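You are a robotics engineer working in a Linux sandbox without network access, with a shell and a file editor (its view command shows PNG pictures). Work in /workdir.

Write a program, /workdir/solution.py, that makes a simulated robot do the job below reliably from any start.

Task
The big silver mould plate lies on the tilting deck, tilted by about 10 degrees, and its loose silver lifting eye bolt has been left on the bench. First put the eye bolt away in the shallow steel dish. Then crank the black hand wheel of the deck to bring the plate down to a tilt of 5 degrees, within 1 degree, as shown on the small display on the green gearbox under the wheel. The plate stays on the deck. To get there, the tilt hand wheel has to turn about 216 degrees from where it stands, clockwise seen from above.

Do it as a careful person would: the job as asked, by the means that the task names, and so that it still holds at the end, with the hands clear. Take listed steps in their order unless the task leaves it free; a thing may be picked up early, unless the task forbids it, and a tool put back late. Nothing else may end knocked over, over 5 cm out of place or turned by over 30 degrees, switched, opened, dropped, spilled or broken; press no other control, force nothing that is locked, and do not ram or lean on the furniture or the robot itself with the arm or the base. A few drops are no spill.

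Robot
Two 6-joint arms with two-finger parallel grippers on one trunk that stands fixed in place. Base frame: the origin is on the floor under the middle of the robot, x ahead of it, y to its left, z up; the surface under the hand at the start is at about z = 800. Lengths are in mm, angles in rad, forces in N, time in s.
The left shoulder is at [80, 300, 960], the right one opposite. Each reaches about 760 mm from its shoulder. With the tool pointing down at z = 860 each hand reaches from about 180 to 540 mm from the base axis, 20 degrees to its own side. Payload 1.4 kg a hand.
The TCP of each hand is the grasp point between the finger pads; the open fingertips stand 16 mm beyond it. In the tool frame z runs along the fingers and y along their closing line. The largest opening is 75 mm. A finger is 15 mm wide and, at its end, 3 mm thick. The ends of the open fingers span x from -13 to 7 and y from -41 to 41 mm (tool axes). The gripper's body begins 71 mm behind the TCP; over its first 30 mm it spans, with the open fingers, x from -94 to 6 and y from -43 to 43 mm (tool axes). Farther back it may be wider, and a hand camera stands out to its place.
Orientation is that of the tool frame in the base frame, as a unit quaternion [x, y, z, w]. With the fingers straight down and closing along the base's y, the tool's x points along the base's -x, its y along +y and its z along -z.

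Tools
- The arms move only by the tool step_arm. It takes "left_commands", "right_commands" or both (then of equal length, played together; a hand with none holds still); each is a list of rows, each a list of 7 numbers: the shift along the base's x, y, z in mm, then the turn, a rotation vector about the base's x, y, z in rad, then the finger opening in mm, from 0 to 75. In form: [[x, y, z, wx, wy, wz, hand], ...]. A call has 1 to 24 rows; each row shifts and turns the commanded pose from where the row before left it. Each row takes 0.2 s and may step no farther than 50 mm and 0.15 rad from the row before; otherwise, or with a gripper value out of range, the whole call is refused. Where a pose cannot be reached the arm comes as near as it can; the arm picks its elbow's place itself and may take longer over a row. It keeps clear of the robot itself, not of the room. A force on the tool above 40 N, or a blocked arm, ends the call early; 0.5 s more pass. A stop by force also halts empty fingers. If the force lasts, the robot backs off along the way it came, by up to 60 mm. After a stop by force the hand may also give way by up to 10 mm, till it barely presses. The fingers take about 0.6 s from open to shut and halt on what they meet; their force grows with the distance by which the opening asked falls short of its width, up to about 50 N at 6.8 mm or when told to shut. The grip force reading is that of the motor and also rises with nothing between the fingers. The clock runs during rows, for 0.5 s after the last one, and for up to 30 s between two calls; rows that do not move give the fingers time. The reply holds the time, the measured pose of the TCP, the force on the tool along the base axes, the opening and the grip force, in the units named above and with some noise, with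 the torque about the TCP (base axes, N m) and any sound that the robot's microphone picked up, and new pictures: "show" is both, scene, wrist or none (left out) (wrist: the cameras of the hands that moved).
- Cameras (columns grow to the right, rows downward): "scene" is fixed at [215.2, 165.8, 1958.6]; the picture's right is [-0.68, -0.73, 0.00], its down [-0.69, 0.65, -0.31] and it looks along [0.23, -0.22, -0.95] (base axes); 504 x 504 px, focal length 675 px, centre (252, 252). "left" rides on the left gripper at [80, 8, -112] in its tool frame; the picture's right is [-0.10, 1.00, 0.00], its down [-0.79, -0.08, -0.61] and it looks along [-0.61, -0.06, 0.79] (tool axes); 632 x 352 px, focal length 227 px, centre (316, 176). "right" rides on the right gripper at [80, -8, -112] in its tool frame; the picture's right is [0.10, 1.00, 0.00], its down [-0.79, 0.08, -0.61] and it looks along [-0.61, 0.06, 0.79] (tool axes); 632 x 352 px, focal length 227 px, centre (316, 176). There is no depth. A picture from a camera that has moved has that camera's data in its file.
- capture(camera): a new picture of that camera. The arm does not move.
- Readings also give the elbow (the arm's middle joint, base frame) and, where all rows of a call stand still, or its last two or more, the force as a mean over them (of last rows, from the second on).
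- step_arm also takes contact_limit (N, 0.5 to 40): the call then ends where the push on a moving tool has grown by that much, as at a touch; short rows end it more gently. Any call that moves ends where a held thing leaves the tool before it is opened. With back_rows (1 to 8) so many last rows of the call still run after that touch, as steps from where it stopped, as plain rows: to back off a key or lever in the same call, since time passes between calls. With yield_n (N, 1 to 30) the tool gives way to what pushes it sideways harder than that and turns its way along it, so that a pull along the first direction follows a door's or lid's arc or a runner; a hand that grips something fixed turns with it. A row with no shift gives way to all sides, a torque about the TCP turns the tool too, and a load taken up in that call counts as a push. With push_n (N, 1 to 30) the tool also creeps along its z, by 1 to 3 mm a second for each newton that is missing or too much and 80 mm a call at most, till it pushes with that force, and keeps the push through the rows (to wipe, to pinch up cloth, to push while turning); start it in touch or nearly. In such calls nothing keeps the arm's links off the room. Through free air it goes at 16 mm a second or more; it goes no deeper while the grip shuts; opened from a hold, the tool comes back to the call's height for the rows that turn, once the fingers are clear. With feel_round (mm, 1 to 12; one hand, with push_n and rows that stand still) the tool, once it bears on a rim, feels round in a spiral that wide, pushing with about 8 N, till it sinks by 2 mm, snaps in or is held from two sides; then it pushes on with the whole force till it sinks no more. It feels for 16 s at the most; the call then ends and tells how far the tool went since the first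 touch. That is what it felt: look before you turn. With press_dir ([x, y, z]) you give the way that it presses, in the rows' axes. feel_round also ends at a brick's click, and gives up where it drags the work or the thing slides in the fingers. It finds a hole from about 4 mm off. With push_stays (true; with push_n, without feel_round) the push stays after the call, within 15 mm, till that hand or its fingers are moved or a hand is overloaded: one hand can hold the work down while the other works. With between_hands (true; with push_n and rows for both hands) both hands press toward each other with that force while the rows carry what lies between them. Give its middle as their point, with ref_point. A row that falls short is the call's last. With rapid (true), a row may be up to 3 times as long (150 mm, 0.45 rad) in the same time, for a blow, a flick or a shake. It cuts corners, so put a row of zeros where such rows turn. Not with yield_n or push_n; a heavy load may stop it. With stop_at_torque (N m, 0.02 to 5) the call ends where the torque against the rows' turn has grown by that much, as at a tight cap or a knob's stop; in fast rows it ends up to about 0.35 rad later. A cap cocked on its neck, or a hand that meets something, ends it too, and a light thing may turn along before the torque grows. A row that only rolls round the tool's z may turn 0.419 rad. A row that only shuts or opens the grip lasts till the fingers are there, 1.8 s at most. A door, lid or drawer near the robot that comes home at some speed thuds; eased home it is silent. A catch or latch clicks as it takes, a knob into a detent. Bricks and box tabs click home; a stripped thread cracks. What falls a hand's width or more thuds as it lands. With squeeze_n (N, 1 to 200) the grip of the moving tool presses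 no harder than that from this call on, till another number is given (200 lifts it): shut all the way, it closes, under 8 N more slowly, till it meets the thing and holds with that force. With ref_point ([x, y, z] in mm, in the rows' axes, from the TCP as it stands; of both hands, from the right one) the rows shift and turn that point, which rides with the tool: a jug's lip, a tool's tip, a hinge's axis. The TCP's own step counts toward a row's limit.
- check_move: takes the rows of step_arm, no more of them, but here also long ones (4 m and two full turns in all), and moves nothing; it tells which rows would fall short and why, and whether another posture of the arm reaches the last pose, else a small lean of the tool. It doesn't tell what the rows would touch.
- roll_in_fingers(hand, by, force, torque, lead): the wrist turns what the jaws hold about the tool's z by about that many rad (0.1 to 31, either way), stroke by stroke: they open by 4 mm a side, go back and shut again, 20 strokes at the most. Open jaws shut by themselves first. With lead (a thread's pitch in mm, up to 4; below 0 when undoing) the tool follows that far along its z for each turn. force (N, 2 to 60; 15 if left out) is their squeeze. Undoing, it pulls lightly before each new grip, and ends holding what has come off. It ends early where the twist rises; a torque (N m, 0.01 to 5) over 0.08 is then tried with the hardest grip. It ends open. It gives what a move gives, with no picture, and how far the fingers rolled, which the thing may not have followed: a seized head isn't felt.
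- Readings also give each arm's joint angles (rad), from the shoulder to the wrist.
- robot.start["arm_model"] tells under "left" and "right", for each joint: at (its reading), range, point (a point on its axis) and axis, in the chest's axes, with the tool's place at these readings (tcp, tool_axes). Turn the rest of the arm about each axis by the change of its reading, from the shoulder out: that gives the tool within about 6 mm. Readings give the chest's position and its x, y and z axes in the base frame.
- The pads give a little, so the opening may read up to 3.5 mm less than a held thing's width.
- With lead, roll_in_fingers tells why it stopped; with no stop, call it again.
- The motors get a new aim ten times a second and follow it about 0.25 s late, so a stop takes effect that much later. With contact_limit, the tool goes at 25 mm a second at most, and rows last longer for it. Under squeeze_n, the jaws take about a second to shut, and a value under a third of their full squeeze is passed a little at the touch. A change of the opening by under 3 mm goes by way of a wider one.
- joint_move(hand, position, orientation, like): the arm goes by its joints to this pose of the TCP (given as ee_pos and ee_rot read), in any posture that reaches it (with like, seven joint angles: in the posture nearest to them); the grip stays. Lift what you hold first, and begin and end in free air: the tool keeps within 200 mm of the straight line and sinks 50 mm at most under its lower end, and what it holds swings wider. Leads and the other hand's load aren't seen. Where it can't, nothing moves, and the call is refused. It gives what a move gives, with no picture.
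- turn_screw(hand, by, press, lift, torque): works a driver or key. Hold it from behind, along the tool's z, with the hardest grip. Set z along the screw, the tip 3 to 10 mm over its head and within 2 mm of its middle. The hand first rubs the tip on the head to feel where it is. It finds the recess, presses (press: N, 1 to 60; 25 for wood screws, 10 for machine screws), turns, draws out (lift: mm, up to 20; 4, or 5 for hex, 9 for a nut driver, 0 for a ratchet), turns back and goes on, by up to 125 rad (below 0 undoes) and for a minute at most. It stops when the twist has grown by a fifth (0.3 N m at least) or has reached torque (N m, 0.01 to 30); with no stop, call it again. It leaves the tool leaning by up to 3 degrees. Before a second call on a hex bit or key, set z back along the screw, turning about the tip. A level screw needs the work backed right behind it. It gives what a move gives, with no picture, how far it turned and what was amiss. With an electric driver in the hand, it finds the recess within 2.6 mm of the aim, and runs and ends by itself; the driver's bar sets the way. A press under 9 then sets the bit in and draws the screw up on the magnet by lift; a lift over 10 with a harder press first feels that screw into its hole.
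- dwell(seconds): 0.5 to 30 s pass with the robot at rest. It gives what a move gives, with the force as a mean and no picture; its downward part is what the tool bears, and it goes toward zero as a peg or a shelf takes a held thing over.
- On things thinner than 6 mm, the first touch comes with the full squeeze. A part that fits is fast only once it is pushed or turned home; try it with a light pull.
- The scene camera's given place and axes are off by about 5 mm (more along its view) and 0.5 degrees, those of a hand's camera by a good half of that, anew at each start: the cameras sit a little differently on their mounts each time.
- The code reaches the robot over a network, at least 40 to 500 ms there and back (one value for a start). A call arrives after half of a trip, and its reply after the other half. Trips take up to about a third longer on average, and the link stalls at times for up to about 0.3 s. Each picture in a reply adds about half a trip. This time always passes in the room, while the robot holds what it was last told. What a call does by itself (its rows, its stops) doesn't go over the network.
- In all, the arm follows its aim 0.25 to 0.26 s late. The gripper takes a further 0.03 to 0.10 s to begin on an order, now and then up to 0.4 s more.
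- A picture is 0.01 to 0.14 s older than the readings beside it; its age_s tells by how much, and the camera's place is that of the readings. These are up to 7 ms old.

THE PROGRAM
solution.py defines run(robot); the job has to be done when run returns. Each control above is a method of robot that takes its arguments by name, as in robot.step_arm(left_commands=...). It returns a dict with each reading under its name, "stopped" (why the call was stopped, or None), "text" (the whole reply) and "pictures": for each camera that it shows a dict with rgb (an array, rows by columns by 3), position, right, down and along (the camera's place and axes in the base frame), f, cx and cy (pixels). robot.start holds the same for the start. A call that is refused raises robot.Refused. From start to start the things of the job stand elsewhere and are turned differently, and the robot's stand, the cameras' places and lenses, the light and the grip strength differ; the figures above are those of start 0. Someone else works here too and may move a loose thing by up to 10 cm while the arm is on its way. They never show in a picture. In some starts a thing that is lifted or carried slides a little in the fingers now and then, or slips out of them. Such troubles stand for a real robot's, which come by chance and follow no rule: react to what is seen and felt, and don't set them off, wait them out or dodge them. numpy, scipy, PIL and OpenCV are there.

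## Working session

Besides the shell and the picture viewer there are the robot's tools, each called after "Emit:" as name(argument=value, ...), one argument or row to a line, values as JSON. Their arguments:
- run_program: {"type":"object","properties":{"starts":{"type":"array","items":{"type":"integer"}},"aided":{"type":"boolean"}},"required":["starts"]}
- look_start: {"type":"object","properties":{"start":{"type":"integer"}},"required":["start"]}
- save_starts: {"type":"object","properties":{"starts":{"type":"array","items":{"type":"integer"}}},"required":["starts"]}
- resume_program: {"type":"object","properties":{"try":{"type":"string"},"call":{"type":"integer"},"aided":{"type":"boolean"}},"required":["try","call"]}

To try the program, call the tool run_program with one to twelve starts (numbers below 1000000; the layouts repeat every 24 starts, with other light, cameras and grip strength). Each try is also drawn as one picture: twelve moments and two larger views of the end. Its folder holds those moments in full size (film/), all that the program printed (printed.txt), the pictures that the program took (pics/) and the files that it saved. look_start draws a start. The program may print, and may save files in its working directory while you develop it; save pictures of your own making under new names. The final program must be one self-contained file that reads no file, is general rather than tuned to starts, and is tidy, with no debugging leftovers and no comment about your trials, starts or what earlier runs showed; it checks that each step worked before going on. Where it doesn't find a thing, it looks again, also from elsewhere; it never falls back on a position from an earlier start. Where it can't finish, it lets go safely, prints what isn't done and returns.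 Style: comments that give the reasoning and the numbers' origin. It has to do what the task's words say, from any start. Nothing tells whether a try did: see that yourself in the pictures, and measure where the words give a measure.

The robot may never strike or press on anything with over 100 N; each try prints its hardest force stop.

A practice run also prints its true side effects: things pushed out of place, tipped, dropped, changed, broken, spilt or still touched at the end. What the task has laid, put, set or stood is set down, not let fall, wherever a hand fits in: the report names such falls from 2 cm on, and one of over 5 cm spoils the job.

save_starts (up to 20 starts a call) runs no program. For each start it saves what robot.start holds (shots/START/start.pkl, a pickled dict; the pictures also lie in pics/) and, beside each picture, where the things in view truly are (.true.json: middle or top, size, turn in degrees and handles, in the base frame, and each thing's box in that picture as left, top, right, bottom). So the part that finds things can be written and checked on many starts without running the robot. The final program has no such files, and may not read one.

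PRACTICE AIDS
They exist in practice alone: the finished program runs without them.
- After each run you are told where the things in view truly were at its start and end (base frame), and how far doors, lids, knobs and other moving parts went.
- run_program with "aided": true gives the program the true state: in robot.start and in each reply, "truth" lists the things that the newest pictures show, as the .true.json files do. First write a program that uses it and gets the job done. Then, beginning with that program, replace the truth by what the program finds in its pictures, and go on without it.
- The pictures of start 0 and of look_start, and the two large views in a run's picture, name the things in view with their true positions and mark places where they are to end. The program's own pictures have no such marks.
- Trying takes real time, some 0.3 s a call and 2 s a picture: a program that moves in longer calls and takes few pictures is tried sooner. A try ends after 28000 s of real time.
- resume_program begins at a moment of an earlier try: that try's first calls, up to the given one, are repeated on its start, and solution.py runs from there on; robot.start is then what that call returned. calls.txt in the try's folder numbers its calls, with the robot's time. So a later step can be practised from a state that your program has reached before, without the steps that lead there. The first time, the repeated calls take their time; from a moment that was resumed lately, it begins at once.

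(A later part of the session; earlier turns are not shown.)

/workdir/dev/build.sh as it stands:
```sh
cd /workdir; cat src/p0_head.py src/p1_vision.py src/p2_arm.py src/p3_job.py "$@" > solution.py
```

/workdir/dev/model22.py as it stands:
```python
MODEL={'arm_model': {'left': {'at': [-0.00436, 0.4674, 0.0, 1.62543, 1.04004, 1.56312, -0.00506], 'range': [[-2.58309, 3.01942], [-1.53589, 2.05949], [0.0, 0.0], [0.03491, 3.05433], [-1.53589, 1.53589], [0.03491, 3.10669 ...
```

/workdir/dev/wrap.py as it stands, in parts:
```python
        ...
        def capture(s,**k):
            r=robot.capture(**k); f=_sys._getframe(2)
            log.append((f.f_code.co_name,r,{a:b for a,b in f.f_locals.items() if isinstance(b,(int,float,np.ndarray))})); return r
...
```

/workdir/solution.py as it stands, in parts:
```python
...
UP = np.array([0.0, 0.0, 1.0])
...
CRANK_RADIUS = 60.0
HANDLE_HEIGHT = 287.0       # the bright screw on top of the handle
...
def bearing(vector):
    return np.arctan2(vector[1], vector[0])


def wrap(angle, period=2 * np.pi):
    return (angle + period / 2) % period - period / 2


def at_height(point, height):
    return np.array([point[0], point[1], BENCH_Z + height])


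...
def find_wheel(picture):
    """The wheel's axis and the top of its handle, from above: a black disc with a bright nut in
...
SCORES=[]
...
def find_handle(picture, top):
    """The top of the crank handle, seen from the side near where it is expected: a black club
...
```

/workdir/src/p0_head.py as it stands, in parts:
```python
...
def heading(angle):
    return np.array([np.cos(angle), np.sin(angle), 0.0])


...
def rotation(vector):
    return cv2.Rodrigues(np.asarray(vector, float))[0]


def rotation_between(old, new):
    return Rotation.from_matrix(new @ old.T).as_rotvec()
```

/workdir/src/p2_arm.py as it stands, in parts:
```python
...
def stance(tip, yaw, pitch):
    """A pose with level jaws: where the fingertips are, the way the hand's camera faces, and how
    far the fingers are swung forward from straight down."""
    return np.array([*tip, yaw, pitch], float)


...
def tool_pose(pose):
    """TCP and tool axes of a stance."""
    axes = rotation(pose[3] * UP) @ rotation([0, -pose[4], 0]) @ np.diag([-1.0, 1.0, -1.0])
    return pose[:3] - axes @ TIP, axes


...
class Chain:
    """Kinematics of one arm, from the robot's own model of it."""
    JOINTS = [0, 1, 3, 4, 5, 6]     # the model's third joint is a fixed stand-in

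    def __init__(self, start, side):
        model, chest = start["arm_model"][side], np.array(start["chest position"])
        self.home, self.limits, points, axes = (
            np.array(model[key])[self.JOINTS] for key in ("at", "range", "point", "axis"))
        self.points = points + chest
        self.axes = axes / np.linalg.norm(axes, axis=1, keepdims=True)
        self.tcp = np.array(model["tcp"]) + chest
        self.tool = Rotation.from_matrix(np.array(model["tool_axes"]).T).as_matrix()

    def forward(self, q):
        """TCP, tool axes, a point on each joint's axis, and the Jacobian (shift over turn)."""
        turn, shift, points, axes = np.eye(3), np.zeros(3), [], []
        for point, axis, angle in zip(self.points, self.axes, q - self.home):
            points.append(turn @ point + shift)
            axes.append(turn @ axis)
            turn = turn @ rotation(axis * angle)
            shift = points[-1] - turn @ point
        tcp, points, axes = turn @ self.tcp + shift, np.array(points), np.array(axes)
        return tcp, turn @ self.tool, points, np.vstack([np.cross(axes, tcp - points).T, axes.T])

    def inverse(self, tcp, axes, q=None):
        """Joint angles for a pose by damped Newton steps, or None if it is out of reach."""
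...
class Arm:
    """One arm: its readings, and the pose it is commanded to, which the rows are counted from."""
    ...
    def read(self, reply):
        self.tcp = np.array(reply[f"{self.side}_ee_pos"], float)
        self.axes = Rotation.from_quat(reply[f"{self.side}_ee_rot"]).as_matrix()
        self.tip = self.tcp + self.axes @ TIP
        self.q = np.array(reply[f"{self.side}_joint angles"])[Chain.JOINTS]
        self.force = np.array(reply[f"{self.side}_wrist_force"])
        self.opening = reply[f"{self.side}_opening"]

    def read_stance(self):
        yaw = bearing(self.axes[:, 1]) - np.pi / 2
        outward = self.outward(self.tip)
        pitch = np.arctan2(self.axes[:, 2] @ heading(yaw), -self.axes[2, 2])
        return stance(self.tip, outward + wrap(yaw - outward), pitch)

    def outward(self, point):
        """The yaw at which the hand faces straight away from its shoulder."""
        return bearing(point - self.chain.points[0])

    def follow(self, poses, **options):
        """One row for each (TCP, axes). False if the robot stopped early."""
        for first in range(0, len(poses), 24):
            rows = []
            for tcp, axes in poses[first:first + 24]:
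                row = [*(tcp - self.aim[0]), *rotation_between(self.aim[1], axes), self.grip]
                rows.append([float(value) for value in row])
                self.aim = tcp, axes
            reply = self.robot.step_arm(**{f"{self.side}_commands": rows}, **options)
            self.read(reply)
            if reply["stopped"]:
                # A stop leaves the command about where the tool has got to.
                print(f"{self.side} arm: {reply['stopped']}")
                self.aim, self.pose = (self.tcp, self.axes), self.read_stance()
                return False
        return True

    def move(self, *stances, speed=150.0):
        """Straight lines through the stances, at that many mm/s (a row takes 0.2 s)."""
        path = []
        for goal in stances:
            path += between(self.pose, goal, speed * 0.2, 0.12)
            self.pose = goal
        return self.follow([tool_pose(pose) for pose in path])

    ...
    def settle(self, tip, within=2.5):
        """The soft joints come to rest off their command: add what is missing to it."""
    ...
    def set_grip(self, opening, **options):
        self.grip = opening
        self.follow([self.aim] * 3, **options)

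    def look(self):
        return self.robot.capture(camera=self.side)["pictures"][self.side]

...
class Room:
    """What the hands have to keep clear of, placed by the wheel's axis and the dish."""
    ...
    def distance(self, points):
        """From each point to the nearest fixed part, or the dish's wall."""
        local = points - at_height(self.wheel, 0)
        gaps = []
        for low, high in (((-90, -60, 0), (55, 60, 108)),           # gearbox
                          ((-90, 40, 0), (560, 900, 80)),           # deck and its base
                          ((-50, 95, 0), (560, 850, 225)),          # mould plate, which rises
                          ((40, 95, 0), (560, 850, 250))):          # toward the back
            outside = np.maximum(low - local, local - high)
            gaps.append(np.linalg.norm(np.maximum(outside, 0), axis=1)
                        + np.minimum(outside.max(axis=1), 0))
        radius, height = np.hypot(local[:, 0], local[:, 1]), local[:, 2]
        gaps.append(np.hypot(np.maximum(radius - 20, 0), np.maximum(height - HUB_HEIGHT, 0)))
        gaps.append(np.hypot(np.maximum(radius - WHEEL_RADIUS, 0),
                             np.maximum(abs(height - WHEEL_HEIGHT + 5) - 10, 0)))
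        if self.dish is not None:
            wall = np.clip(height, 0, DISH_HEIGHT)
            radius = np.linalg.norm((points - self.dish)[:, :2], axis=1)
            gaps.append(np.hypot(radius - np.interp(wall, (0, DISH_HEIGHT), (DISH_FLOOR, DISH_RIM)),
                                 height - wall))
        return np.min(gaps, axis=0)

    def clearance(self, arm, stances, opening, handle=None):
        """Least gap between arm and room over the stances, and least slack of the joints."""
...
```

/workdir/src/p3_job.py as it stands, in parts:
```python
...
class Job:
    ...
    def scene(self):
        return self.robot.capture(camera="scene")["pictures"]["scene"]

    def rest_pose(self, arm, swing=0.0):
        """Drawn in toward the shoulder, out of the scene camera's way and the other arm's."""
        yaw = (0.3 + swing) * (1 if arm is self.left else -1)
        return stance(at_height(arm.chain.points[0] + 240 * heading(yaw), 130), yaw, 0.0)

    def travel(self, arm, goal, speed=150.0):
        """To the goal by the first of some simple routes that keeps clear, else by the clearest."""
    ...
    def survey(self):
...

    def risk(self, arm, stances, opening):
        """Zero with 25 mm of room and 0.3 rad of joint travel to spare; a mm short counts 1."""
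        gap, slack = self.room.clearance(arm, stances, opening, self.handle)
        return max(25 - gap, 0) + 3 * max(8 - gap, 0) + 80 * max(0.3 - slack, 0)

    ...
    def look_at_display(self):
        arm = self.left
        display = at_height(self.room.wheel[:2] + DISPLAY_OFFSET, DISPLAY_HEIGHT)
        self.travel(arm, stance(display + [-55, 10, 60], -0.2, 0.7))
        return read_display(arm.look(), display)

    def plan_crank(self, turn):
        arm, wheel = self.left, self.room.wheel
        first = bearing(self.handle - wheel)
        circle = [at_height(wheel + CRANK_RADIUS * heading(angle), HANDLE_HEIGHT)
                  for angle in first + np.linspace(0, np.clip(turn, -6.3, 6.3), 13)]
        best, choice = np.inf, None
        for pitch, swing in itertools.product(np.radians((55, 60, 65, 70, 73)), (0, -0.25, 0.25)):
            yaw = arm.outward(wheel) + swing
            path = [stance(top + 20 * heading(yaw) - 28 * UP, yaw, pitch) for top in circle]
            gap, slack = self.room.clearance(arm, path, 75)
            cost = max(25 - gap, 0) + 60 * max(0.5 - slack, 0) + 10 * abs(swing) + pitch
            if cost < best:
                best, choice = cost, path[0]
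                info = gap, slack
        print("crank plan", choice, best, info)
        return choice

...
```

```bash
cd /workdir && cat dev/e3.py; cut -c1-220 runs/007_start3/printed.txt | head -50; cut -c1-220 runs/008_start3/printed.txt | head -50
```

```text
np.set_printoptions(precision=1,suppress=True,linewidth=170)
def now(r): return [t for t in r['truth'] if t['name']=='tilt hand wheel'][0]['now']
def run(robot):
    job=Job(robot); job.survey(); arm=job.left
    job.look_at_display()
    top=job.take_handle(np.radians(-216))
    K=np.array([80,80,80,20,10,10])*1000.
    axes=arm.axes; inside=axes.T@(top-22*UP-arm.tcp)*[1,0,1]
    a0=bearing(job.handle-job.room.wheel); centre=arm.tcp+axes@inside-60*heading(a0)
    angle=a0
    for sq,way,n in ((45,-1,4),(45,1,2),(25,-1,2),(25,1,2),(10,-1,2),(10,1,2),(45,-1,3)):
        arm.set_grip(0,squeeze_n=sq); push=12
        for k in range(n):
            poses,q=[],arm.q
            for aim in angle+way*np.linspace(0,.4,5)[1:]:
                q=arm.chain.inverse(centre+60*heading(aim)-axes@inside,axes,q)
                lever=arm.chain.forward(q)[3][:3].T@heading(aim+way*np.pi/2)
                pose=arm.chain.forward(q+push*lever/K)[:2]
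                last=poses[-1] if poses else arm.aim
                m=int(max(np.linalg.norm(pose[0]-last[0])/15,np.linalg.norm(rotation_between(last[1],pose[1]))/.07))+1
                poses+=[(last[0]+(pose[0]-last[0])*j/m,rotation(rotation_between(last[1],pose[1])*j/m)@last[1]) for j in range(1,m+1)]
            arm.follow(poses+[poses[-1]]*2)
            p=arm.tcp+arm.axes@inside-centre; angle=aim+wrap(bearing(p)-aim); lag=way*(aim-angle)*60
            r=robot.capture(camera='left'); h=find_handle(r['pictures']['left'],arm.tcp+arm.axes@inside+22*UP)
            t=heading(angle+way*np.pi/2)
            print(f'sq {sq} ang {np.degrees(angle):.0f} true {now(r)-540:.0f} push {push:.1f} lag {lag:.1f} r {np.hypot(*p[:2]):.0f} Ft {-arm.force@t:.1f} Fr {arm.force@heading(angle):.1f}','open',arm.opening,'top in tool',None if h is None else arm.axes.T@(h-arm.tcp))
            push=np.clip(push+.8*lag/(lever**2/K).sum(),0,25)
travel left via 0 gap 46 enough 25
crank plan [ 560.7   45.4 1059.    -0.4    1. ] 16.582089922363977 (np.float64(9.377841166232903), np.float64(0.9030646418477422))
travel left via 1 gap 38 enough 25
handle [ 542.    53.5 1087. ] [ 562.4   53.9 1099.2] 0.96823597
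handle [ 562.4   53.9 1099.2] [ 548.9   56.2 1097.1] 0.96317816
handle [ 548.9   56.2 1097.1] [ 551.3   53.5 1095.7] 0.9698602
grip 21.8
Traceback (most recent call last):
  File "solution.py", line 767, in run
    print(f'sq {sq} ang {np.degrees(angle):.0f} true {now(r)-540:.0f} push {push:.1f} lag {lag:.1f} r {np.hypot(*p[:2]):.0f} Ft {-arm.force@t:.1f} Fr {arm.force@heading(angle):.1f} tq',np.array(r['left_ft_torque'])*10,'o
                                                                                                                                                                                                  ~^^^^^^^^^^^^^^^^^^
KeyError: 'left_ft_torque'
travel left via 0 gap 46 enough 25
crank plan [ 560.7   45.4 1059.    -0.4    1. ] 16.582089922363977 (np.float64(9.377841166232903), np.float64(0.9030646418477422))
travel left via 1 gap 38 enough 25
handle [ 542.    53.5 1087. ] [ 556.7   56.9 1099.4] 0.9670228
handle [ 556.7   56.9 1099.4] [ 551.1   55.6 1097.3] 0.9709262
handle [ 551.1   55.6 1097.3] [ 550.3   53.7 1096.6] 0.9667072
grip 21.7
sq 45 ang -90 true -85 push 12.0 lag 18.4 r 63 Ft 11.7 Fr 2.3 open 21.4 top in tool [-12.    1.2 -14.3]
sq 45 ang -100 true -96 push 19.6 lag 13.5 r 63 Ft 19.1 Fr 3.2 open 21.2 top in tool [-11.3   1.4 -14.1]
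sq 45 ang -115 true -109 push 25.0 lag 8.9 r 59 Ft 20.1 Fr 1.7 open 21.3 top in tool [-10.6   1.5 -13.9]
sq 45 ang -140 true -130 push 25.0 lag -2.2 r 60 Ft 16.5 Fr 1.8 open 21.3 top in tool [-12.5   1.9 -12.2]
sq 45 ang -133 true -130 push 12.0 lag 17.3 r 63 Ft 14.5 Fr 3.5 open 21.3 top in tool [-11.9   1.7 -13.1]
sq 45 ang -133 true -130 push 19.3 lag 23.8 r 60 Ft 22.0 Fr 6.2 open 21.3 top in tool [-11.6   1.8 -13.5]
sq 25 ang -141 true -132 push 12.0 lag 15.8 r 59 Ft 16.2 Fr 3.5 open 21.3 top in tool [-15.4   1.6  -9.1]
sq 25 ang -149 true -138 push 15.4 lag 16.1 r 58 Ft 19.3 Fr 4.1 open 21.6 top in tool [-14.8   1.7  -8.7]
sq 25 ang -141 true -138 push 12.0 lag 16.0 r 66 Ft 17.3 Fr 4.0 open 21.7 top in tool [-13.7   1.5 -10.4]
sq 25 ang -140 true -138 push 18.3 lag 23.1 r 64 Ft 21.5 Fr 8.2 open 21.7 top in tool [-13.4   1.6 -10.8]
left arm: stopped in row 3 (left hand): the held thing left the tool; the commanded pose is now the measured one
sq 10 ang -213 true -142 push 12.0 lag -52.5 r 62 Ft 0.9 Fr -3.1 open 0.0 top in tool None
sq 10 ang -239 true -142 push 1.9 lag -3.2 r 64 Ft 3.2 Fr 2.4 open 0.0 top in tool None
sq 10 ang -166 true -142 push 12.0 lag -52.8 r 82 Ft -1.1 Fr -2.2 open 0.0 top in tool [-28.2   1.2   7.5]
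sq 10 ang -160 true -142 push 4.2 lag 17.4 r 82 Ft 11.3 Fr 8.7 open 0.0 top in tool [-27.3   3.7   6.1]
sq 45 ang -233 true -142 push 12.0 lag -52.8 r 79 Ft -1.6 Fr -3.1 open 0.0 top in tool None
sq 45 ang -264 true -142 push 4.0 lag -8.9 r 68 Ft 2.7 Fr 0.9 open 0.0 top in tool None
sq 45 ang -291 true -142 push 1.7 lag -3.3 r 61 Ft 5.6 Fr -1.3 open 0.0 top in tool None
```

```bash
cd /workdir && cat > dev/e7.py <<'EOF'

np.set_printoptions(precision=2,suppress=True,linewidth=170)
def now(r): return [t for t in r['truth'] if t['name']=='tilt hand wheel'][0]['now']
def run(robot):
    class W:
        def __getattr__(s,k): return getattr(robot,k)
        def step_arm(s,**k):
            s.last=robot.step_arm(**k); return s.last
    w=W(); w.start={**robot.dwell(seconds=.5),**MODEL}
    arm=Arm(w,'left'); arm.grip=0
    K=np.array([80,80,80,20,10,10])*1000.
    true=lambda: np.radians(now(robot.capture(camera='scene'))-540)
    a=true(); axes=arm.axes; centre=arm.tcp-60*heading(a)
    def loaded(aim,f):
        q=arm.chain.inverse(centre+60*heading(aim),axes,arm.q)
        lever=arm.chain.forward(q)[3][:3].T@heading(aim-np.pi/2)
        return arm.chain.forward(q+f*lever/K)[:2]
    def go(nodes):
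        fine=[]
        for pose in [loaded(*x) for x in nodes]:
            last=fine[-1] if fine else arm.aim
            m=int(max(np.linalg.norm(pose[0]-last[0])/48,np.linalg.norm(rotation_between(last[1],pose[1]))/.145))+1
            fine+=[(last[0]+(pose[0]-last[0])*j/m,rotation(rotation_between(last[1],pose[1])*j/m)@last[1]) for j in range(1,m+1)]
        return arm.follow(fine)
    for op,f in ((30,16),(0,16),(30,20),(0,20),(30,24),(0,24),(30,28),(0,28),(30,32),(0,32)):
        arm.set_grip(op); a=true()
        ok=go([(a,f/2),(a,f)]+[(a-.06*j,f) for j in range(1,4)])
        b=true(); print(op,f,'from',round(np.degrees(a),1),'moved',round(np.degrees(a-b),1),'F',arm.force,'Ft',round(-arm.force@heading(b-np.pi/2),1),'open',arm.opening,ok,'r',np.linalg.norm(arm.tcp-centre).round(1))
        if ok: go([(b,f/2),(b,0)])
EOF
sh dev/build.sh dev/model22.py dev/e7.py
```

```text
(no output)
```

Emit:
resume_program(
  try="011_start22",
  call=26,
  aided=true,
)

```text
start 22: the program ran to its end; ended at 100 s after 52 calls; force stops 0; side effects: tilt crank is still touched; picture: runs/014_start22/film.png
truly, at the start (base frame, mm): eye bolt middle [340.0, -45.0, 804.0], turned -140.0 degrees; steel parts dish middle [548.0, -304.0, 821.0], turned 81.0 degrees; tilt hand wheel middle [646.0, 5.0, 1021.0], turned to 455.7 degrees (shut 0.0, open 2160.0)
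truly, at the end (base frame, mm): eye bolt middle [340.0, -45.0, 804.0], turned -140.0 degrees; steel parts dish middle [548.0, -304.0, 821.0], turned 81.0 degrees; tilt hand wheel middle [649.0, 24.0, 1021.0], turned to 245.7 degrees (shut 0.0, open 2160.0)
truly, parts that move: tilt hand wheel turns from 0 (shut) to 2160 (open) degrees: 455.7 at the start, 245.7 to 455.7 on the way, 245.7 at the end
30 16 from -160.0 moved 7.4 F [ -3.3 -13.9   3.2] Ft 12.8 open 31.2 True r 54.7
0 16 from -168.0 moved 0.4 F [ -0.7 -17.7   3. ] Ft 17.2 open 21.6 True r 55.6
30 20 from -168.6 moved 51.8 F [-8.3 -8.7  1.7] Ft 12.0 open 30.4 True r 64.1
0 20 from -239.7 moved 10.6 F [-21.9  -5.   -1.1] Ft 22.3 open 21.2 True r 71.0
30 24 from -250.5 moved 25.9 F [-16.3  -6.5  -3.4] Ft 15.5 open 31.7 True r 74.4
0 24 from -276.9 moved 4.2 F [-10.7   0.3   3.2] Ft 10.6 open 20.5 True r 62.9
30 28 from -281.2 moved 2.4 F [-10.8   1.3  -3. ] Ft 10.8 open 29.6 True r 73.8
0 28 from -283.7 moved 2.6 F [-25.    9.4  -2.3] Ft 26.6 open 19.9 True r 61.3
30 32 from -286.4 moved 1.5 F [ 7.2 -1.   3.6] Ft -7.2 open 30.2 True r 81.3
0 32 from -288.0 moved 6.3 F [-18.5   9.   -2.5] Ft 20.6 open 20.2 True r 57.8
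```

```bash
cd /workdir && python3 - <<'EOF'
s=open('src/p2_arm.py').read()
s=s.replace('''        """One row for each (TCP, axes). False if the robot stopped early."""
        for first in range(0, len(poses), 24):
            rows = []
            for tcp, axes in poses[first:first + 24]:
                row = [*(tcp - self.aim[0]), *rotation_between(self.aim[1], axes), self.grip]
                rows.append([float(value) for value in row])
                self.aim = tcp, axes
            reply = self.robot.step_arm(**{f"{self.side}_commands": rows}, **options)
''','''        """A row for each (TCP, axes), more where one would be too long. False after a stop."""
        rows = []
        for tcp, axes in poses:
            shift, turn = tcp - self.aim[0], rotation_between(self.aim[1], axes)
            n = int(max(np.linalg.norm(shift) / 48, np.linalg.norm(turn) / 0.145)) + 1
            rows += [[*(shift / n).tolist(), *(turn / n).tolist(), float(self.grip)]] * n
            self.aim = tcp, axes
        for first in range(0, len(rows), 24):
            reply = self.robot.step_arm(**{f"{self.side}_commands": rows[first:first + 24]}, **options)
''')
s=s.replace('''    def forward(self, q):''','''    def pressing(self, q, force):
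        """The command at which the soft joints, held at q, press with that force at the TCP."""
        return self.forward(q + self.forward(q)[3][:3].T @ force / self.STIFFNESS)[:2]

    def forward(self, q):''')
s=s.replace('''is a fixed stand-in
''','''is a fixed stand-in
    STIFFNESS = np.array([80e3, 80e3, 80e3, 20e3, 10e3, 10e3])     # N mm per rad of lag
''')
open('src/p2_arm.py','w').write(s)
s=open('src/p3_job.py').read()
i=s.index('    def plan_crank'); j=s.index('def run(robot)')
s=s[:i]+'''    def holding(self, angle, yaw, pitch):
        """The stance with the handle's thickest part between the pads."""
        top = at_height(self.room.wheel + CRANK_RADIUS * heading(angle), HANDLE_HEIGHT)
        return stance(top - 22 * UP + 21 * (np.sin(pitch) * heading(yaw) - np.cos(pitch) * UP), yaw, pitch)

    def plan_stroke(self, turn):
        arm, angle = self.left, bearing(self.handle - self.room.wheel)
        steps = np.linspace(0, turn, int(abs(turn) / 0.15) + 2)
        best, choice = np.inf, None
        for pitch, swing in itertools.product((0.96, 1.12, 1.27), np.arange(-0.75, 0.8, 0.15)):
            first = self.holding(angle, arm.outward(self.handle) + swing, pitch)
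            worst = self.risk(arm, [first, backed(first, 60), backed(first, 110)], 75, 0)
            for step in steps[1:]:
                pose = self.holding(angle + step, first[3] + step, pitch)
                if worst - 20 > best or abs(pose[3] - arm.outward(pose[:3])) > 0.8:
                    break
                worst = max(worst, self.risk(arm, [pose, backed(pose, 60)], 75, 0))
                cost = worst - 12 * abs(step) - 4 * (step == turn) + abs(swing + step / 2)
                if cost < best and (abs(step) > 0.45 or step == turn):
                    best, choice = cost, (first, step)
                    info = worst
        print("stroke", choice[0][:3], np.degrees(choice[0][3:]), np.degrees(choice[1]), 'risk', info)
        return choice

    def take_handle(self, plan):
        arm = self.left
        hold = plan[:3] - self.handle
        arm.grip = 75.0
        self.travel(arm, backed(plan, 110))
        top = self.handle
        for gap in (55, 0):
            seen = find_handle(arm.look(), top)
            print("handle", top, seen, SCORES[-1])
            if seen is None:
                return None
            top = seen
            target = top + hold - gap * heading(plan[3])
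            arm.shift(target - arm.tip)
            arm.settle(target, 4)
        arm.set_grip(0)
        print("grip", arm.opening)
        return top

    def stroke(self, turn, top):
        arm, way = self.left, np.sign(turn)
        angle = bearing(self.handle - self.room.wheel)
        tcp, axes, q = arm.tcp, arm.axes, arm.q
        inside = axes.T @ (top - 22 * UP - tcp) * [1, 0, 1]
        centre = tcp + axes @ inside - CRANK_RADIUS * heading(angle)
        steps = np.linspace(0, turn, int(abs(turn) / 0.08) + 2)
        poses = []
        for step, push in [(0, PUSH / 2), *((step, PUSH) for step in steps), (turn, PUSH / 2), (turn, 0)]:
            turned = rotation(step * UP)
            q = arm.chain.inverse(centre + turned @ (tcp - centre), turned @ axes, q)
            if q is None:
                print('no ik'); break
            poses.append(arm.chain.pressing(q, push * heading(angle + step + way * np.pi / 2)))
        arm.follow(poses)
        now = arm.tcp + arm.axes @ inside - centre
        done = turn + wrap(bearing(now) - angle - turn)
        print(f"turned {np.degrees(done):.0f} of {np.degrees(turn):.0f} yaw {np.degrees(rotation_between(axes, arm.axes))} r {np.hypot(*now[:2]):.1f} z {now[2]:.1f}", arm.force, arm.opening, 'lead', arm.aim[0]-arm.tcp)
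        self.handle = at_height(self.room.wheel + CRANK_RADIUS * heading(angle + done), HANDLE_HEIGHT)
        arm.pose = arm.read_stance()
        arm.follow([tool_pose(arm.pose)])
        arm.set_grip(75)
        arm.look()
        arm.move(backed(arm.pose, 60), speed=100)
        return done

    def tilt_deck(self):
        self.look_at_display()
        turn = np.radians(-216)
        for _ in range(6):
            if abs(turn) < 0.15:
                break
            plan, span = self.plan_stroke(turn)
            top = self.take_handle(plan)
            turn -= self.stroke(span, top)
            w = find_wheel(self.scene())
            print('scene', w and np.degrees(bearing(w[1]-w[0])), 'reckoned', np.degrees(bearing(self.handle - self.room.wheel)), 'true', true_angle(self.robot))
        self.look_at_display()
        self.travel(self.left, self.rest_pose(self.left))
        print(find_wheel(self.scene()), self.handle)


def true_angle(robot):
    r=robot.capture(camera='scene')
    return np.degrees(wrap(np.radians([t for t in r['truth'] if t['name']=='tilt hand wheel'][0]['now']-540))) if 'truth' in r else None

PUSH = 8.0
def backed(pose, by):
    return pose + [*(-by * heading(pose[3])), 0, 0]

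'''+s[j:]
s=s.replace("def risk(self, arm, stances, opening):","def risk(self, arm, stances, opening, handle=True):").replace("self.room.clearance(arm, stances, opening, self.handle)\n        return max","self.room.clearance(arm, stances, opening, self.handle if handle else None)\n        return max")
open('src/p3_job.py','w').write(s)
EOF
cat > dev/e8.py <<'EOF'

def run(robot):
    job=Job(robot); job.survey(); job.tilt_deck()
EOF
sh dev/build.sh && cat > dev/k2.py <<'EOF'
import pickle,sys,time; sys.path.insert(0,'/workdir')
from solution import *
np.set_printoptions(precision=0,suppress=True,linewidth=170)
st=pickle.load(open('shots/22/start.pkl','rb'))
class R: start=st
job=Job(R)
for wheel in [(645,15),(665,0),(645,115),(545,15),(545,115),(595,65)]:
    job.room=Room(at_height(wheel,228)); print(wheel)
    a=np.radians(-84); turn=np.radians(-216)
    while abs(turn)>.15:
        job.handle=at_height(job.room.wheel+60*heading(a),287); t=time.time()
        p,s=job.plan_stroke(turn); a+=s; turn-=s
    print('   ',round(time.time()-t,1),'s')
EOF
python3 dev/k2.py
```

```text
(645, 15)
stroke [ 671.  -49. 1059.] [-13.  73.] -58.15384615384615 risk 6.6779180938926
stroke [ 617.  -18. 1059.] [12. 73.] -74.76923076923076 risk 0
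stroke [ 616.   49. 1056.] [-8. 64.] -33.230769230769226 risk 0
stroke [ 644.   76. 1059.] [12. 73.] -33.230769230769226 risk 18.186031904994273
stroke [ 678.   78. 1059.] [14. 73.] -16.61538461538461 risk 22.270370229253643
    0.3 s
(665, 0)Traceback (most recent call last):
  File "/workdir/dev/k2.py", line 12, in <module>
    p,s=job.plan_stroke(turn); a+=s; turn-=s
        ~~~~~~~~~~~~~~~^^^^^^
  File "/workdir/solution.py", line 679, in plan_stroke
    print("stroke", choice[0][:3], np.degrees(choice[0][3:]), np.degrees(choice[1]), 'risk', info)
                    ~~~~~~^^^
TypeError: 'NoneType' object is not subscriptable
```

```bash
cd /workdir && cat > dev/k3.py <<'EOF'
import pickle,sys,time; sys.path.insert(0,'/workdir')
from solution import *
np.set_printoptions(precision=2,suppress=True,linewidth=170)
st=pickle.load(open('shots/22/start.pkl','rb'))
class R: start=st
job=Job(R); arm=job.left
job.room=Room(at_height((645,15),228))
for th in (-250,-275,-300):
  for p in (64,73,80):
    out=[]
    for yaw in range(30,-51,-10):
        pose=job.holding(np.radians(th),np.radians(yaw),np.radians(p))
        g,s=job.room.clearance(arm,[pose,backed(pose,60)],75)
        out.append(f'{yaw:4d}:{g:4.0f}/{s:5.2f}')
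    print(th,p,' '.join(out))
EOF
python3 dev/k3.py
```

```text
-250 64   30:-inf/ -inf   20:  26/ 0.11   10:  26/ 0.50    0:  26/ 0.67  -10:  26/ 0.76  -20:  26/ 0.79  -30:  27/ 0.78  -40:  27/ 0.72  -50:  27/ 0.58
-250 73   30:  27/ 0.22   20:  27/ 0.58   10:  27/ 0.78    0:  27/ 0.96  -10:  28/ 1.03  -20:  29/ 1.04  -30:  28/ 1.05  -40:  28/ 0.99  -50:  27/ 0.87
-250 80   30:  26/ 0.33   20:  28/ 0.52   10:  28/ 0.74    0:  28/ 0.97  -10:  29/ 0.94  -20:  30/ 0.90  -30:  28/ 0.92  -40:  28/ 0.98  -50:  26/ 0.83
-275 64   30:-inf/ -inf   20:-inf/ -inf   10:  23/ 0.20    0:  17/ 0.45  -10:  11/ 0.56  -20:   7/ 0.60  -30:   8/ 0.58  -40:   8/ 0.48  -50:   9/ 0.26
-275 73   30:-inf/ -inf   20:  17/ 0.42   10:  24/ 0.67    0:  17/ 0.80  -10:  12/ 0.88  -20:   9/ 0.91  -30:  10/ 0.89  -40:   8/ 0.82  -50:   4/ 0.70
-275 80   30:   1/ 0.37   20:  11/ 0.56   10:  21/ 0.78    0:  18/ 0.99  -10:  13/ 1.04  -20:  10/ 1.01  -30:  11/ 1.03  -40:   8/ 1.00  -50:  -0/ 0.81
-300 64   30:-inf/ -inf   20:-inf/ -inf   10:-inf/ -inf    0:-inf/ -inf  -10:   5/ 0.19  -20:   6/ 0.26  -30:   8/ 0.21  -40:-inf/ -inf  -50:-inf/ -inf
-300 73   30:-inf/ -inf   20:-inf/ -inf   10:   1/ 0.38    0:   7/ 0.57  -10:   6/ 0.67  -20:   6/ 0.71  -30:   7/ 0.68  -40:  -5/ 0.59  -50: -21/ 0.42
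-300 80   30:-inf/ -inf   20: -15/ 0.41   10:  -5/ 0.65    0:   6/ 0.80  -10:   6/ 0.88  -20:   7/ 0.90  -30:   2/ 0.88  -40: -10/ 0.81  -50: -25/ 0.68
```

View /workdir/runs/014_start22/film.png

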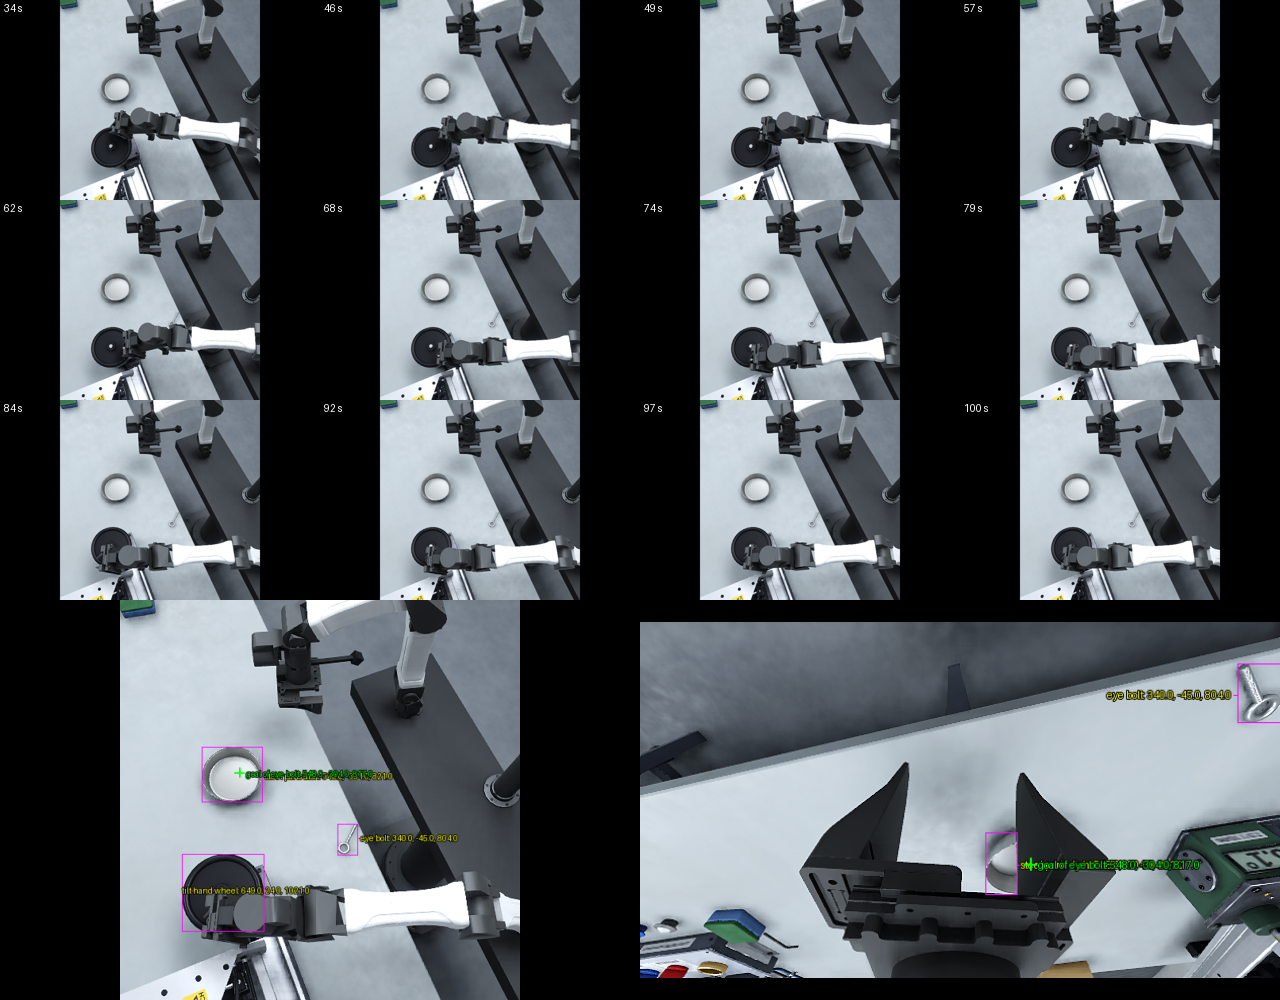

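```bash
cd /workdir && cat dev/mont.py; python3 - <<'EOF'
from PIL import Image
import pickle,numpy as np
log=pickle.load(open('runs/006_start3/log.pkl','rb'))
print([l[0] for l in log])
ims=[Image.fromarray(l[1]['pictures']['left']['rgb'][::-1,::-1]) for l in log if l[0] in('take_handle','crank','look_at_display')]
W=Image.new('RGB',(632*2,352*3))
for i,m in enumerate(ims[:6]): W.paste(m,(632*(i%2),352*(i//2)))
W.save('view/a.png')
EOF
```

```text
import pickle,sys,numpy as np,cv2
from PIL import Image
def mont(ims,cols,path,gamma=1.0):
    h=max(i.shape[0] for i in ims); w=max(i.shape[1] for i in ims)
    rows=(len(ims)+cols-1)//cols
    o=np.zeros((rows*h,cols*w,3),'u1')
    for k,i in enumerate(ims):
        if i.ndim==2: i=np.dstack([i]*3)
        o[k//cols*h:k//cols*h+i.shape[0],k%cols*w:k%cols*w+i.shape[1]]=i
    if gamma!=1: o=((o/255.)**gamma*255).astype('u1')
    Image.fromarray(o).save(path)
def lab(im,t):
    im=im.copy(); cv2.putText(im,str(t),(4,14),0,.5,(255,255,0),1); return im
['start', 'survey', 'stow_bolt', 'pick_bolt', 'pick_bolt', 'pick_bolt', 'place_bolt', 'place_bolt', 'place_bolt', 'place_bolt', 'stow_bolt', 'look_at_display', 'take_handle', 'take_handle', 'take_handle', 'crank', 'look_at_display', 'tilt_deck']
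```

View /workdir/view/a.png

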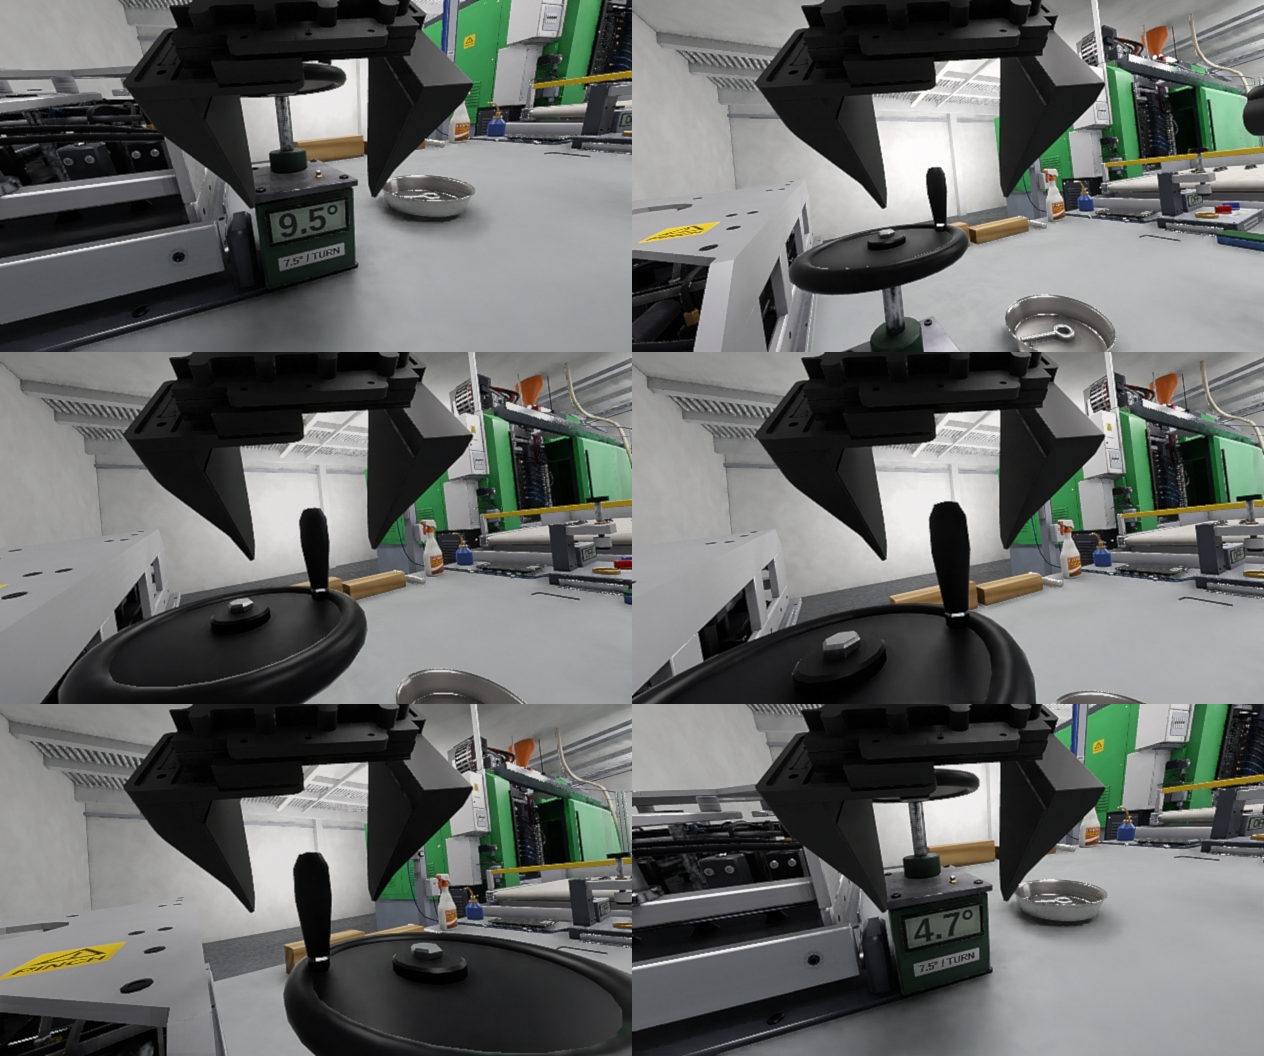

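```bash
cd /workdir && python3 - <<'EOF'
from PIL import Image
import pickle,numpy as np,cv2
np.set_printoptions(precision=0,suppress=True)
log=pickle.load(open('runs/006_start3/log.pkl','rb'))
P=[l[1]['pictures']['left'] for l in log if l[0] in('take_handle','crank','look_at_display')]
def ray(p,u,v,flip=True):
    if flip: u,v=631-u,351-v
    d=np.array(p['along'])+np.array(p['right'])*(u+.5-p['cx'])/p['f']+np.array(p['down'])*(v+.5-p['cy'])/p['f']
    return np.array(p['position']),d
def tri(a,b):
    t=np.linalg.lstsq(np.c_[a[1],-b[1]],b[0]-a[0],rcond=None)[0]; return (a[0]+t[0]*a[1]+b[0]+t[1]*b[1])/2, np.linalg.norm(a[0]+t[0]*a[1]-b[0]-t[1]*b[1])
s=log[1][1]['pictures']['scene']
im=cv2.resize(s['rgb'][300:504,0:260],None,fx=4,fy=4,interpolation=cv2.INTER_CUBIC); Image.fromarray(im).save('view/a.png')
print([ (t['name'],t.get('middle')) for t in log[1][1]['truth']])
hub=tri(ray(P[1],886-632,232),ray(P[3],842-632,640-352)); print('hub',hub)
for name,(i,u,v) in dict(front=(1,101,261),far=(1,175,181),front2=(4,205,301),far2=(4,186,194)).items():
    o,d=ray(P[i],u,v)
    print(name,[o+d*(hub[0][1]+dy-o[1])/d[1]-hub[0] for dy in(90,100,110)],'cam',o-hub[0])
EOF
```

```text
[('eye bolt', None), ('steel parts dish', None), ('tilt hand wheel', None)]
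hub (array([ 545.,  113., 1037.]), np.float64(5.183916463745674))
front [array([-69.,  90.,  10.]), array([-40., 100.,   5.]), array([-12., 110.,  -0.])] cam [-225.   36.   39.]
far [array([203.,  90.,  68.]), array([282., 100.,  73.]), array([361., 110.,  78.])] cam [-225.   36.   39.]
front2 [array([-3249.,    90.,  1277.]), array([-963.,  100.,  380.]), array([1323.,  110., -518.])] cam [-84. 104.  34.]
far2 [array([-353.,   90.,   29.]), array([-159.,  100.,   33.]), array([ 36., 110.,  36.])] cam [-84. 104.  34.]
```

View /workdir/view/a.png

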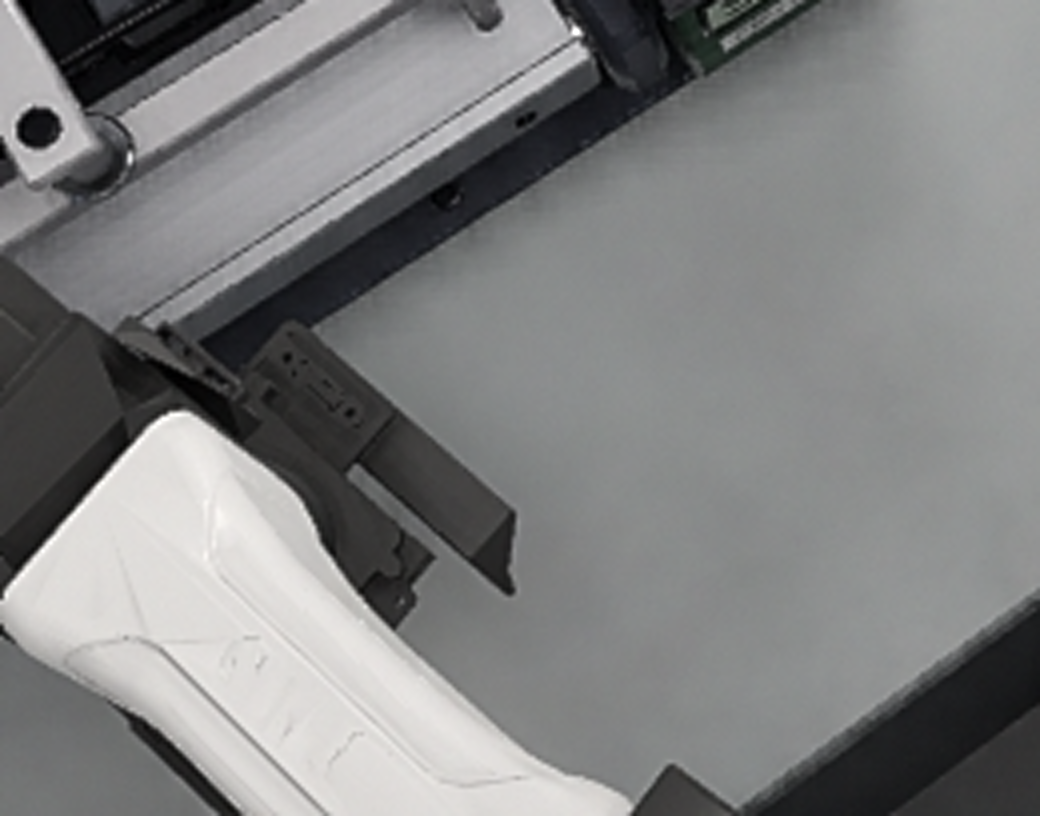

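```bash
cd /workdir && python3 - <<'EOF'
from PIL import Image
import pickle,numpy as np,cv2
log=pickle.load(open('runs/006_start3/log.pkl','rb'))
a=[cv2.resize(log[i][1]['pictures']['scene']['rgb'][130:340,0:210],None,fx=3,fy=3,interpolation=cv2.INTER_CUBIC) for i in(1,-1)]
Image.fromarray(np.hstack(a)).save('view/a.png')
EOF
```

```text
(no output)
```

View /workdir/view/a.png

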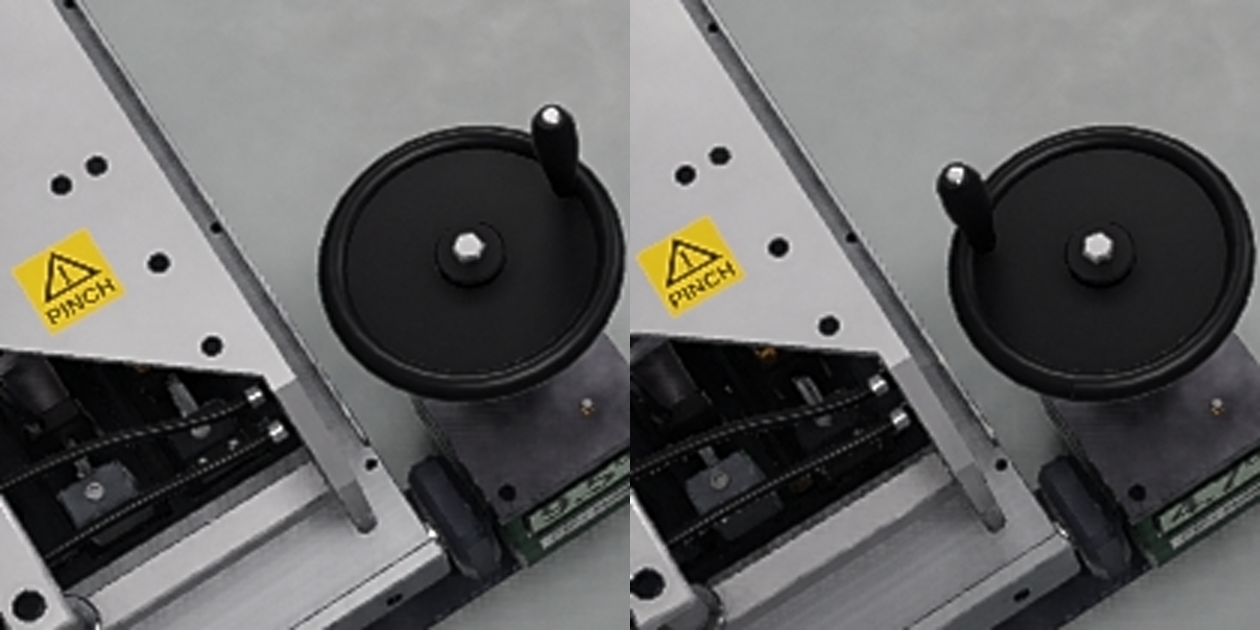

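```bash
cd /workdir && python3 - <<'EOF'
import pickle,numpy as np,cv2
np.set_printoptions(precision=0,suppress=True)
log=pickle.load(open('runs/006_start3/log.pkl','rb'))
P=[l[1]['pictures']['left'] for l in log if l[0] in('take_handle','crank','look_at_display')]
def ray(p,u,v,flip=True):
    if flip: u,v=631-u,351-v
    d=np.array(p['along'])+np.array(p['right'])*(u+.5-p['cx'])/p['f']+np.array(p['down'])*(v+.5-p['cy'])/p['f']
    return np.array(p['position']),d
def tri(a,b):
    t=np.linalg.lstsq(np.c_[a[1],-b[1]],b[0]-a[0],rcond=None)[0]; return (a[0]+t[0]*a[1]+b[0]+t[1]*b[1])/2, np.linalg.norm(a[0]+t[0]*a[1]-b[0]-t[1]*b[1]).round()
s=log[1][1]['pictures']['scene']
S=lambda u,v: ray(s,u/3-.33,130+v/3-.33,False)
h1=tri(S(468,246),ray(P[1],886-632,232)); c1=tri(S(297,378),ray(P[1],101,261)); print(h1,c1,c1[0]-h1[0])
h2=tri(S(468,246),ray(P[4],426,948-704)); c2=tri(S(281,358),ray(P[4],205,301)); print(h2,c2,c2[0]-h2[0])
print(tri(S(551,115),ray(P[1],936-632,167))[0]-h1[0],tri(S(326,175),ray(P[4],310,852-704))[0]-h2[0])
EOF
```

```text
(array([ 530.,  116., 1041.]), np.float64(3.0)) (array([ 517.,  218., 1039.]), np.float64(0.0)) [-13. 102.  -2.]
(array([ 536.,  117., 1038.]), np.float64(10.0)) (array([ 527.,  218., 1045.]), np.float64(2.0)) [ -9. 102.   7.]
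[  8. -58.  57.] [37. 43. 56.]
```

```bash
cd /workdir && python3 - <<'EOF'
s=open('src/p2_arm.py').read()
s=s.replace('''                          ((-50, 95, 0), (560, 850, 225)),          # mould plate, which rises
                          ((40, 95, 0), (560, 850, 250))):          # toward the back''','''                          ((-50, 98, 0), (560, 850, 190)),          # mould plate: its foot,
                          ((-20, 98, 0), (560, 850, 235)),          # the corner by the wheel
                          ((-50, 200, 0), (560, 850, 235)),         # and the one beyond
                          ((90, 98, 0), (560, 850, 320))):          # its raised back''')
open('src/p2_arm.py','w').write(s)
s=open('src/p3_job.py').read()
s=s.replace('''    def plan_stroke(self, turn):
        arm, angle = self.left, bearing(self.handle - self.room.wheel)
''','''    def plan_stroke(self, turn, busy):
        angle = bearing(self.handle - self.room.wheel)
''').replace('''for pitch, swing in itertools.product((0.96, 1.12, 1.27), np.arange(-0.75, 0.8, 0.15)):''','''for arm, pitch, swing in itertools.product((self.left, self.right), (0.96, 1.12, 1.27), np.arange(-0.75, 0.8, 0.15)):''').replace("+ abs(swing + step / 2)","+ abs(swing + step / 2) + 3 * (arm is not busy)").replace("cost, (first, step)","cost, (arm, first, step)").replace('''choice[0][:3], np.degrees(choice[0][3:]), np.degrees(choice[1])''','''choice[0].side, choice[1][:3], np.degrees(choice[1][3:]), np.degrees(choice[2]).round()''').replace("worst - 20 > best","worst - 25 > best")
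s=s.replace('''    def take_handle(self, plan):
        arm = self.left
''','''    def take_handle(self, arm, plan):
''').replace('''    def stroke(self, turn, top):
        arm, way = self.left, np.sign(turn)''','''    def stroke(self, arm, turn, top):
        way = np.sign(turn)''').replace('''            plan, span = self.plan_stroke(turn)
            top = self.take_handle(plan)
            turn -= self.stroke(span, top)
''','''            arm, plan, span = self.plan_stroke(turn, busy)
            if arm is not busy:
                self.travel(busy, self.rest_pose(busy))
            busy = arm
            top = self.take_handle(arm, plan)
            turn -= self.stroke(arm, span, top)
''').replace('''        turn = np.radians(-216)
''','''        turn, busy = np.radians(-216), self.left
''').replace('''        self.look_at_display()
        self.travel(self.left, self.rest''','''        if busy is self.right:
            self.travel(busy, self.rest_pose(busy))
        self.look_at_display()
        self.travel(self.left, self.rest''')
open('src/p3_job.py','w').write(s)
EOF
sh dev/build.sh; sed -i 's/p,s=job.plan_stroke(turn)/b,p,s=job.plan_stroke(turn,b)/; s/a=np.radians(-84);/b=job.left; a=np.radians(-84);/; s/(665,0),/(665,0),(665,130),(530,130),/' dev/k2.py; python3 dev/k2.py
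```

```text
(645, 15)
stroke right [ 662.  -28. 1059.] [58. 73.] -75.0 risk 0
stroke right [ 598.   11. 1059.] [63. 73.] -66.0 risk 0.10124112653607575
stroke left [ 622.   64. 1059.] [19. 73.] -58.0 risk 4.920939432977093
stroke left [ 678.   69. 1059.] [-12.  73.] -17.0 risk 5.043391743212084
    0.5 s
(665, 0)
stroke right [ 685.  -45. 1059.] [47. 73.] -66.0 risk 0
stroke right [ 620.  -11. 1059.] [69. 73.] -66.0 risk 0
stroke left [ 636.   42. 1059.] [18. 73.] -58.0 risk 4.928547334154018
stroke left [ 690.   61. 1059.] [ 4. 73.] -25.0 risk 4.942511759711124
    0.7 s
(665, 130)
stroke left [ 691.   75. 1059.] [14. 73.] -75.0 risk 0
stroke left [ 627.  116. 1059.] [24. 73.] -75.0 risk 0.4271545457359629
stroke left [ 647.  189. 1059.] [31. 73.] -66.0 risk 10.49134939745673
    0.9 s
(530, 130)
stroke left [ 554.   76. 1056.] [17. 64.] -83.0 risk 0
stroke left [ 490.  123. 1059.] [19. 73.] -66.0 risk 0
stroke left [ 511.  187. 1056.] [27. 64.] -66.0 risk 6.085542248609272
    0.8 s
(645, 115)
stroke left [ 671.   59. 1059.] [12. 73.] -75.0 risk 0
stroke left [ 608.  101. 1059.] [22. 73.] -75.0 risk 1.3596696452350727
stroke left [ 626.  172. 1056.] [29. 64.] -66.0 risk 6.194604142786375
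    0.8 s
(545, 15)
stroke left [ 571.  -42. 1059.] [ 8. 73.] -83.0 risk 0
stroke left [ 504.    4. 1053.] [ 8. 55.] -58.0 risk 0
stroke right [ 505.   76. 1056.] [82. 64.] -75.0 risk 9.180232391320907
    1.3 s
(545, 115)
stroke left [ 569.   61. 1056.] [17. 64.] -83.0 risk 0
stroke left [ 506.  108. 1059.] [18. 73.] -66.0 risk 0
stroke left [ 526.  172. 1056.] [26. 64.] -66.0 risk 6.281098754246166
    0.9 s
(595, 65)
stroke left [ 621.   10. 1059.] [14. 73.] -83.0 risk 0
stroke left [ 556.   57. 1059.] [15. 73.] -66.0 risk 0.4064400393047407
stroke left [ 577.  120. 1056.] [22. 64.] -66.0 risk 6.173792254755881
    0.8 s
```

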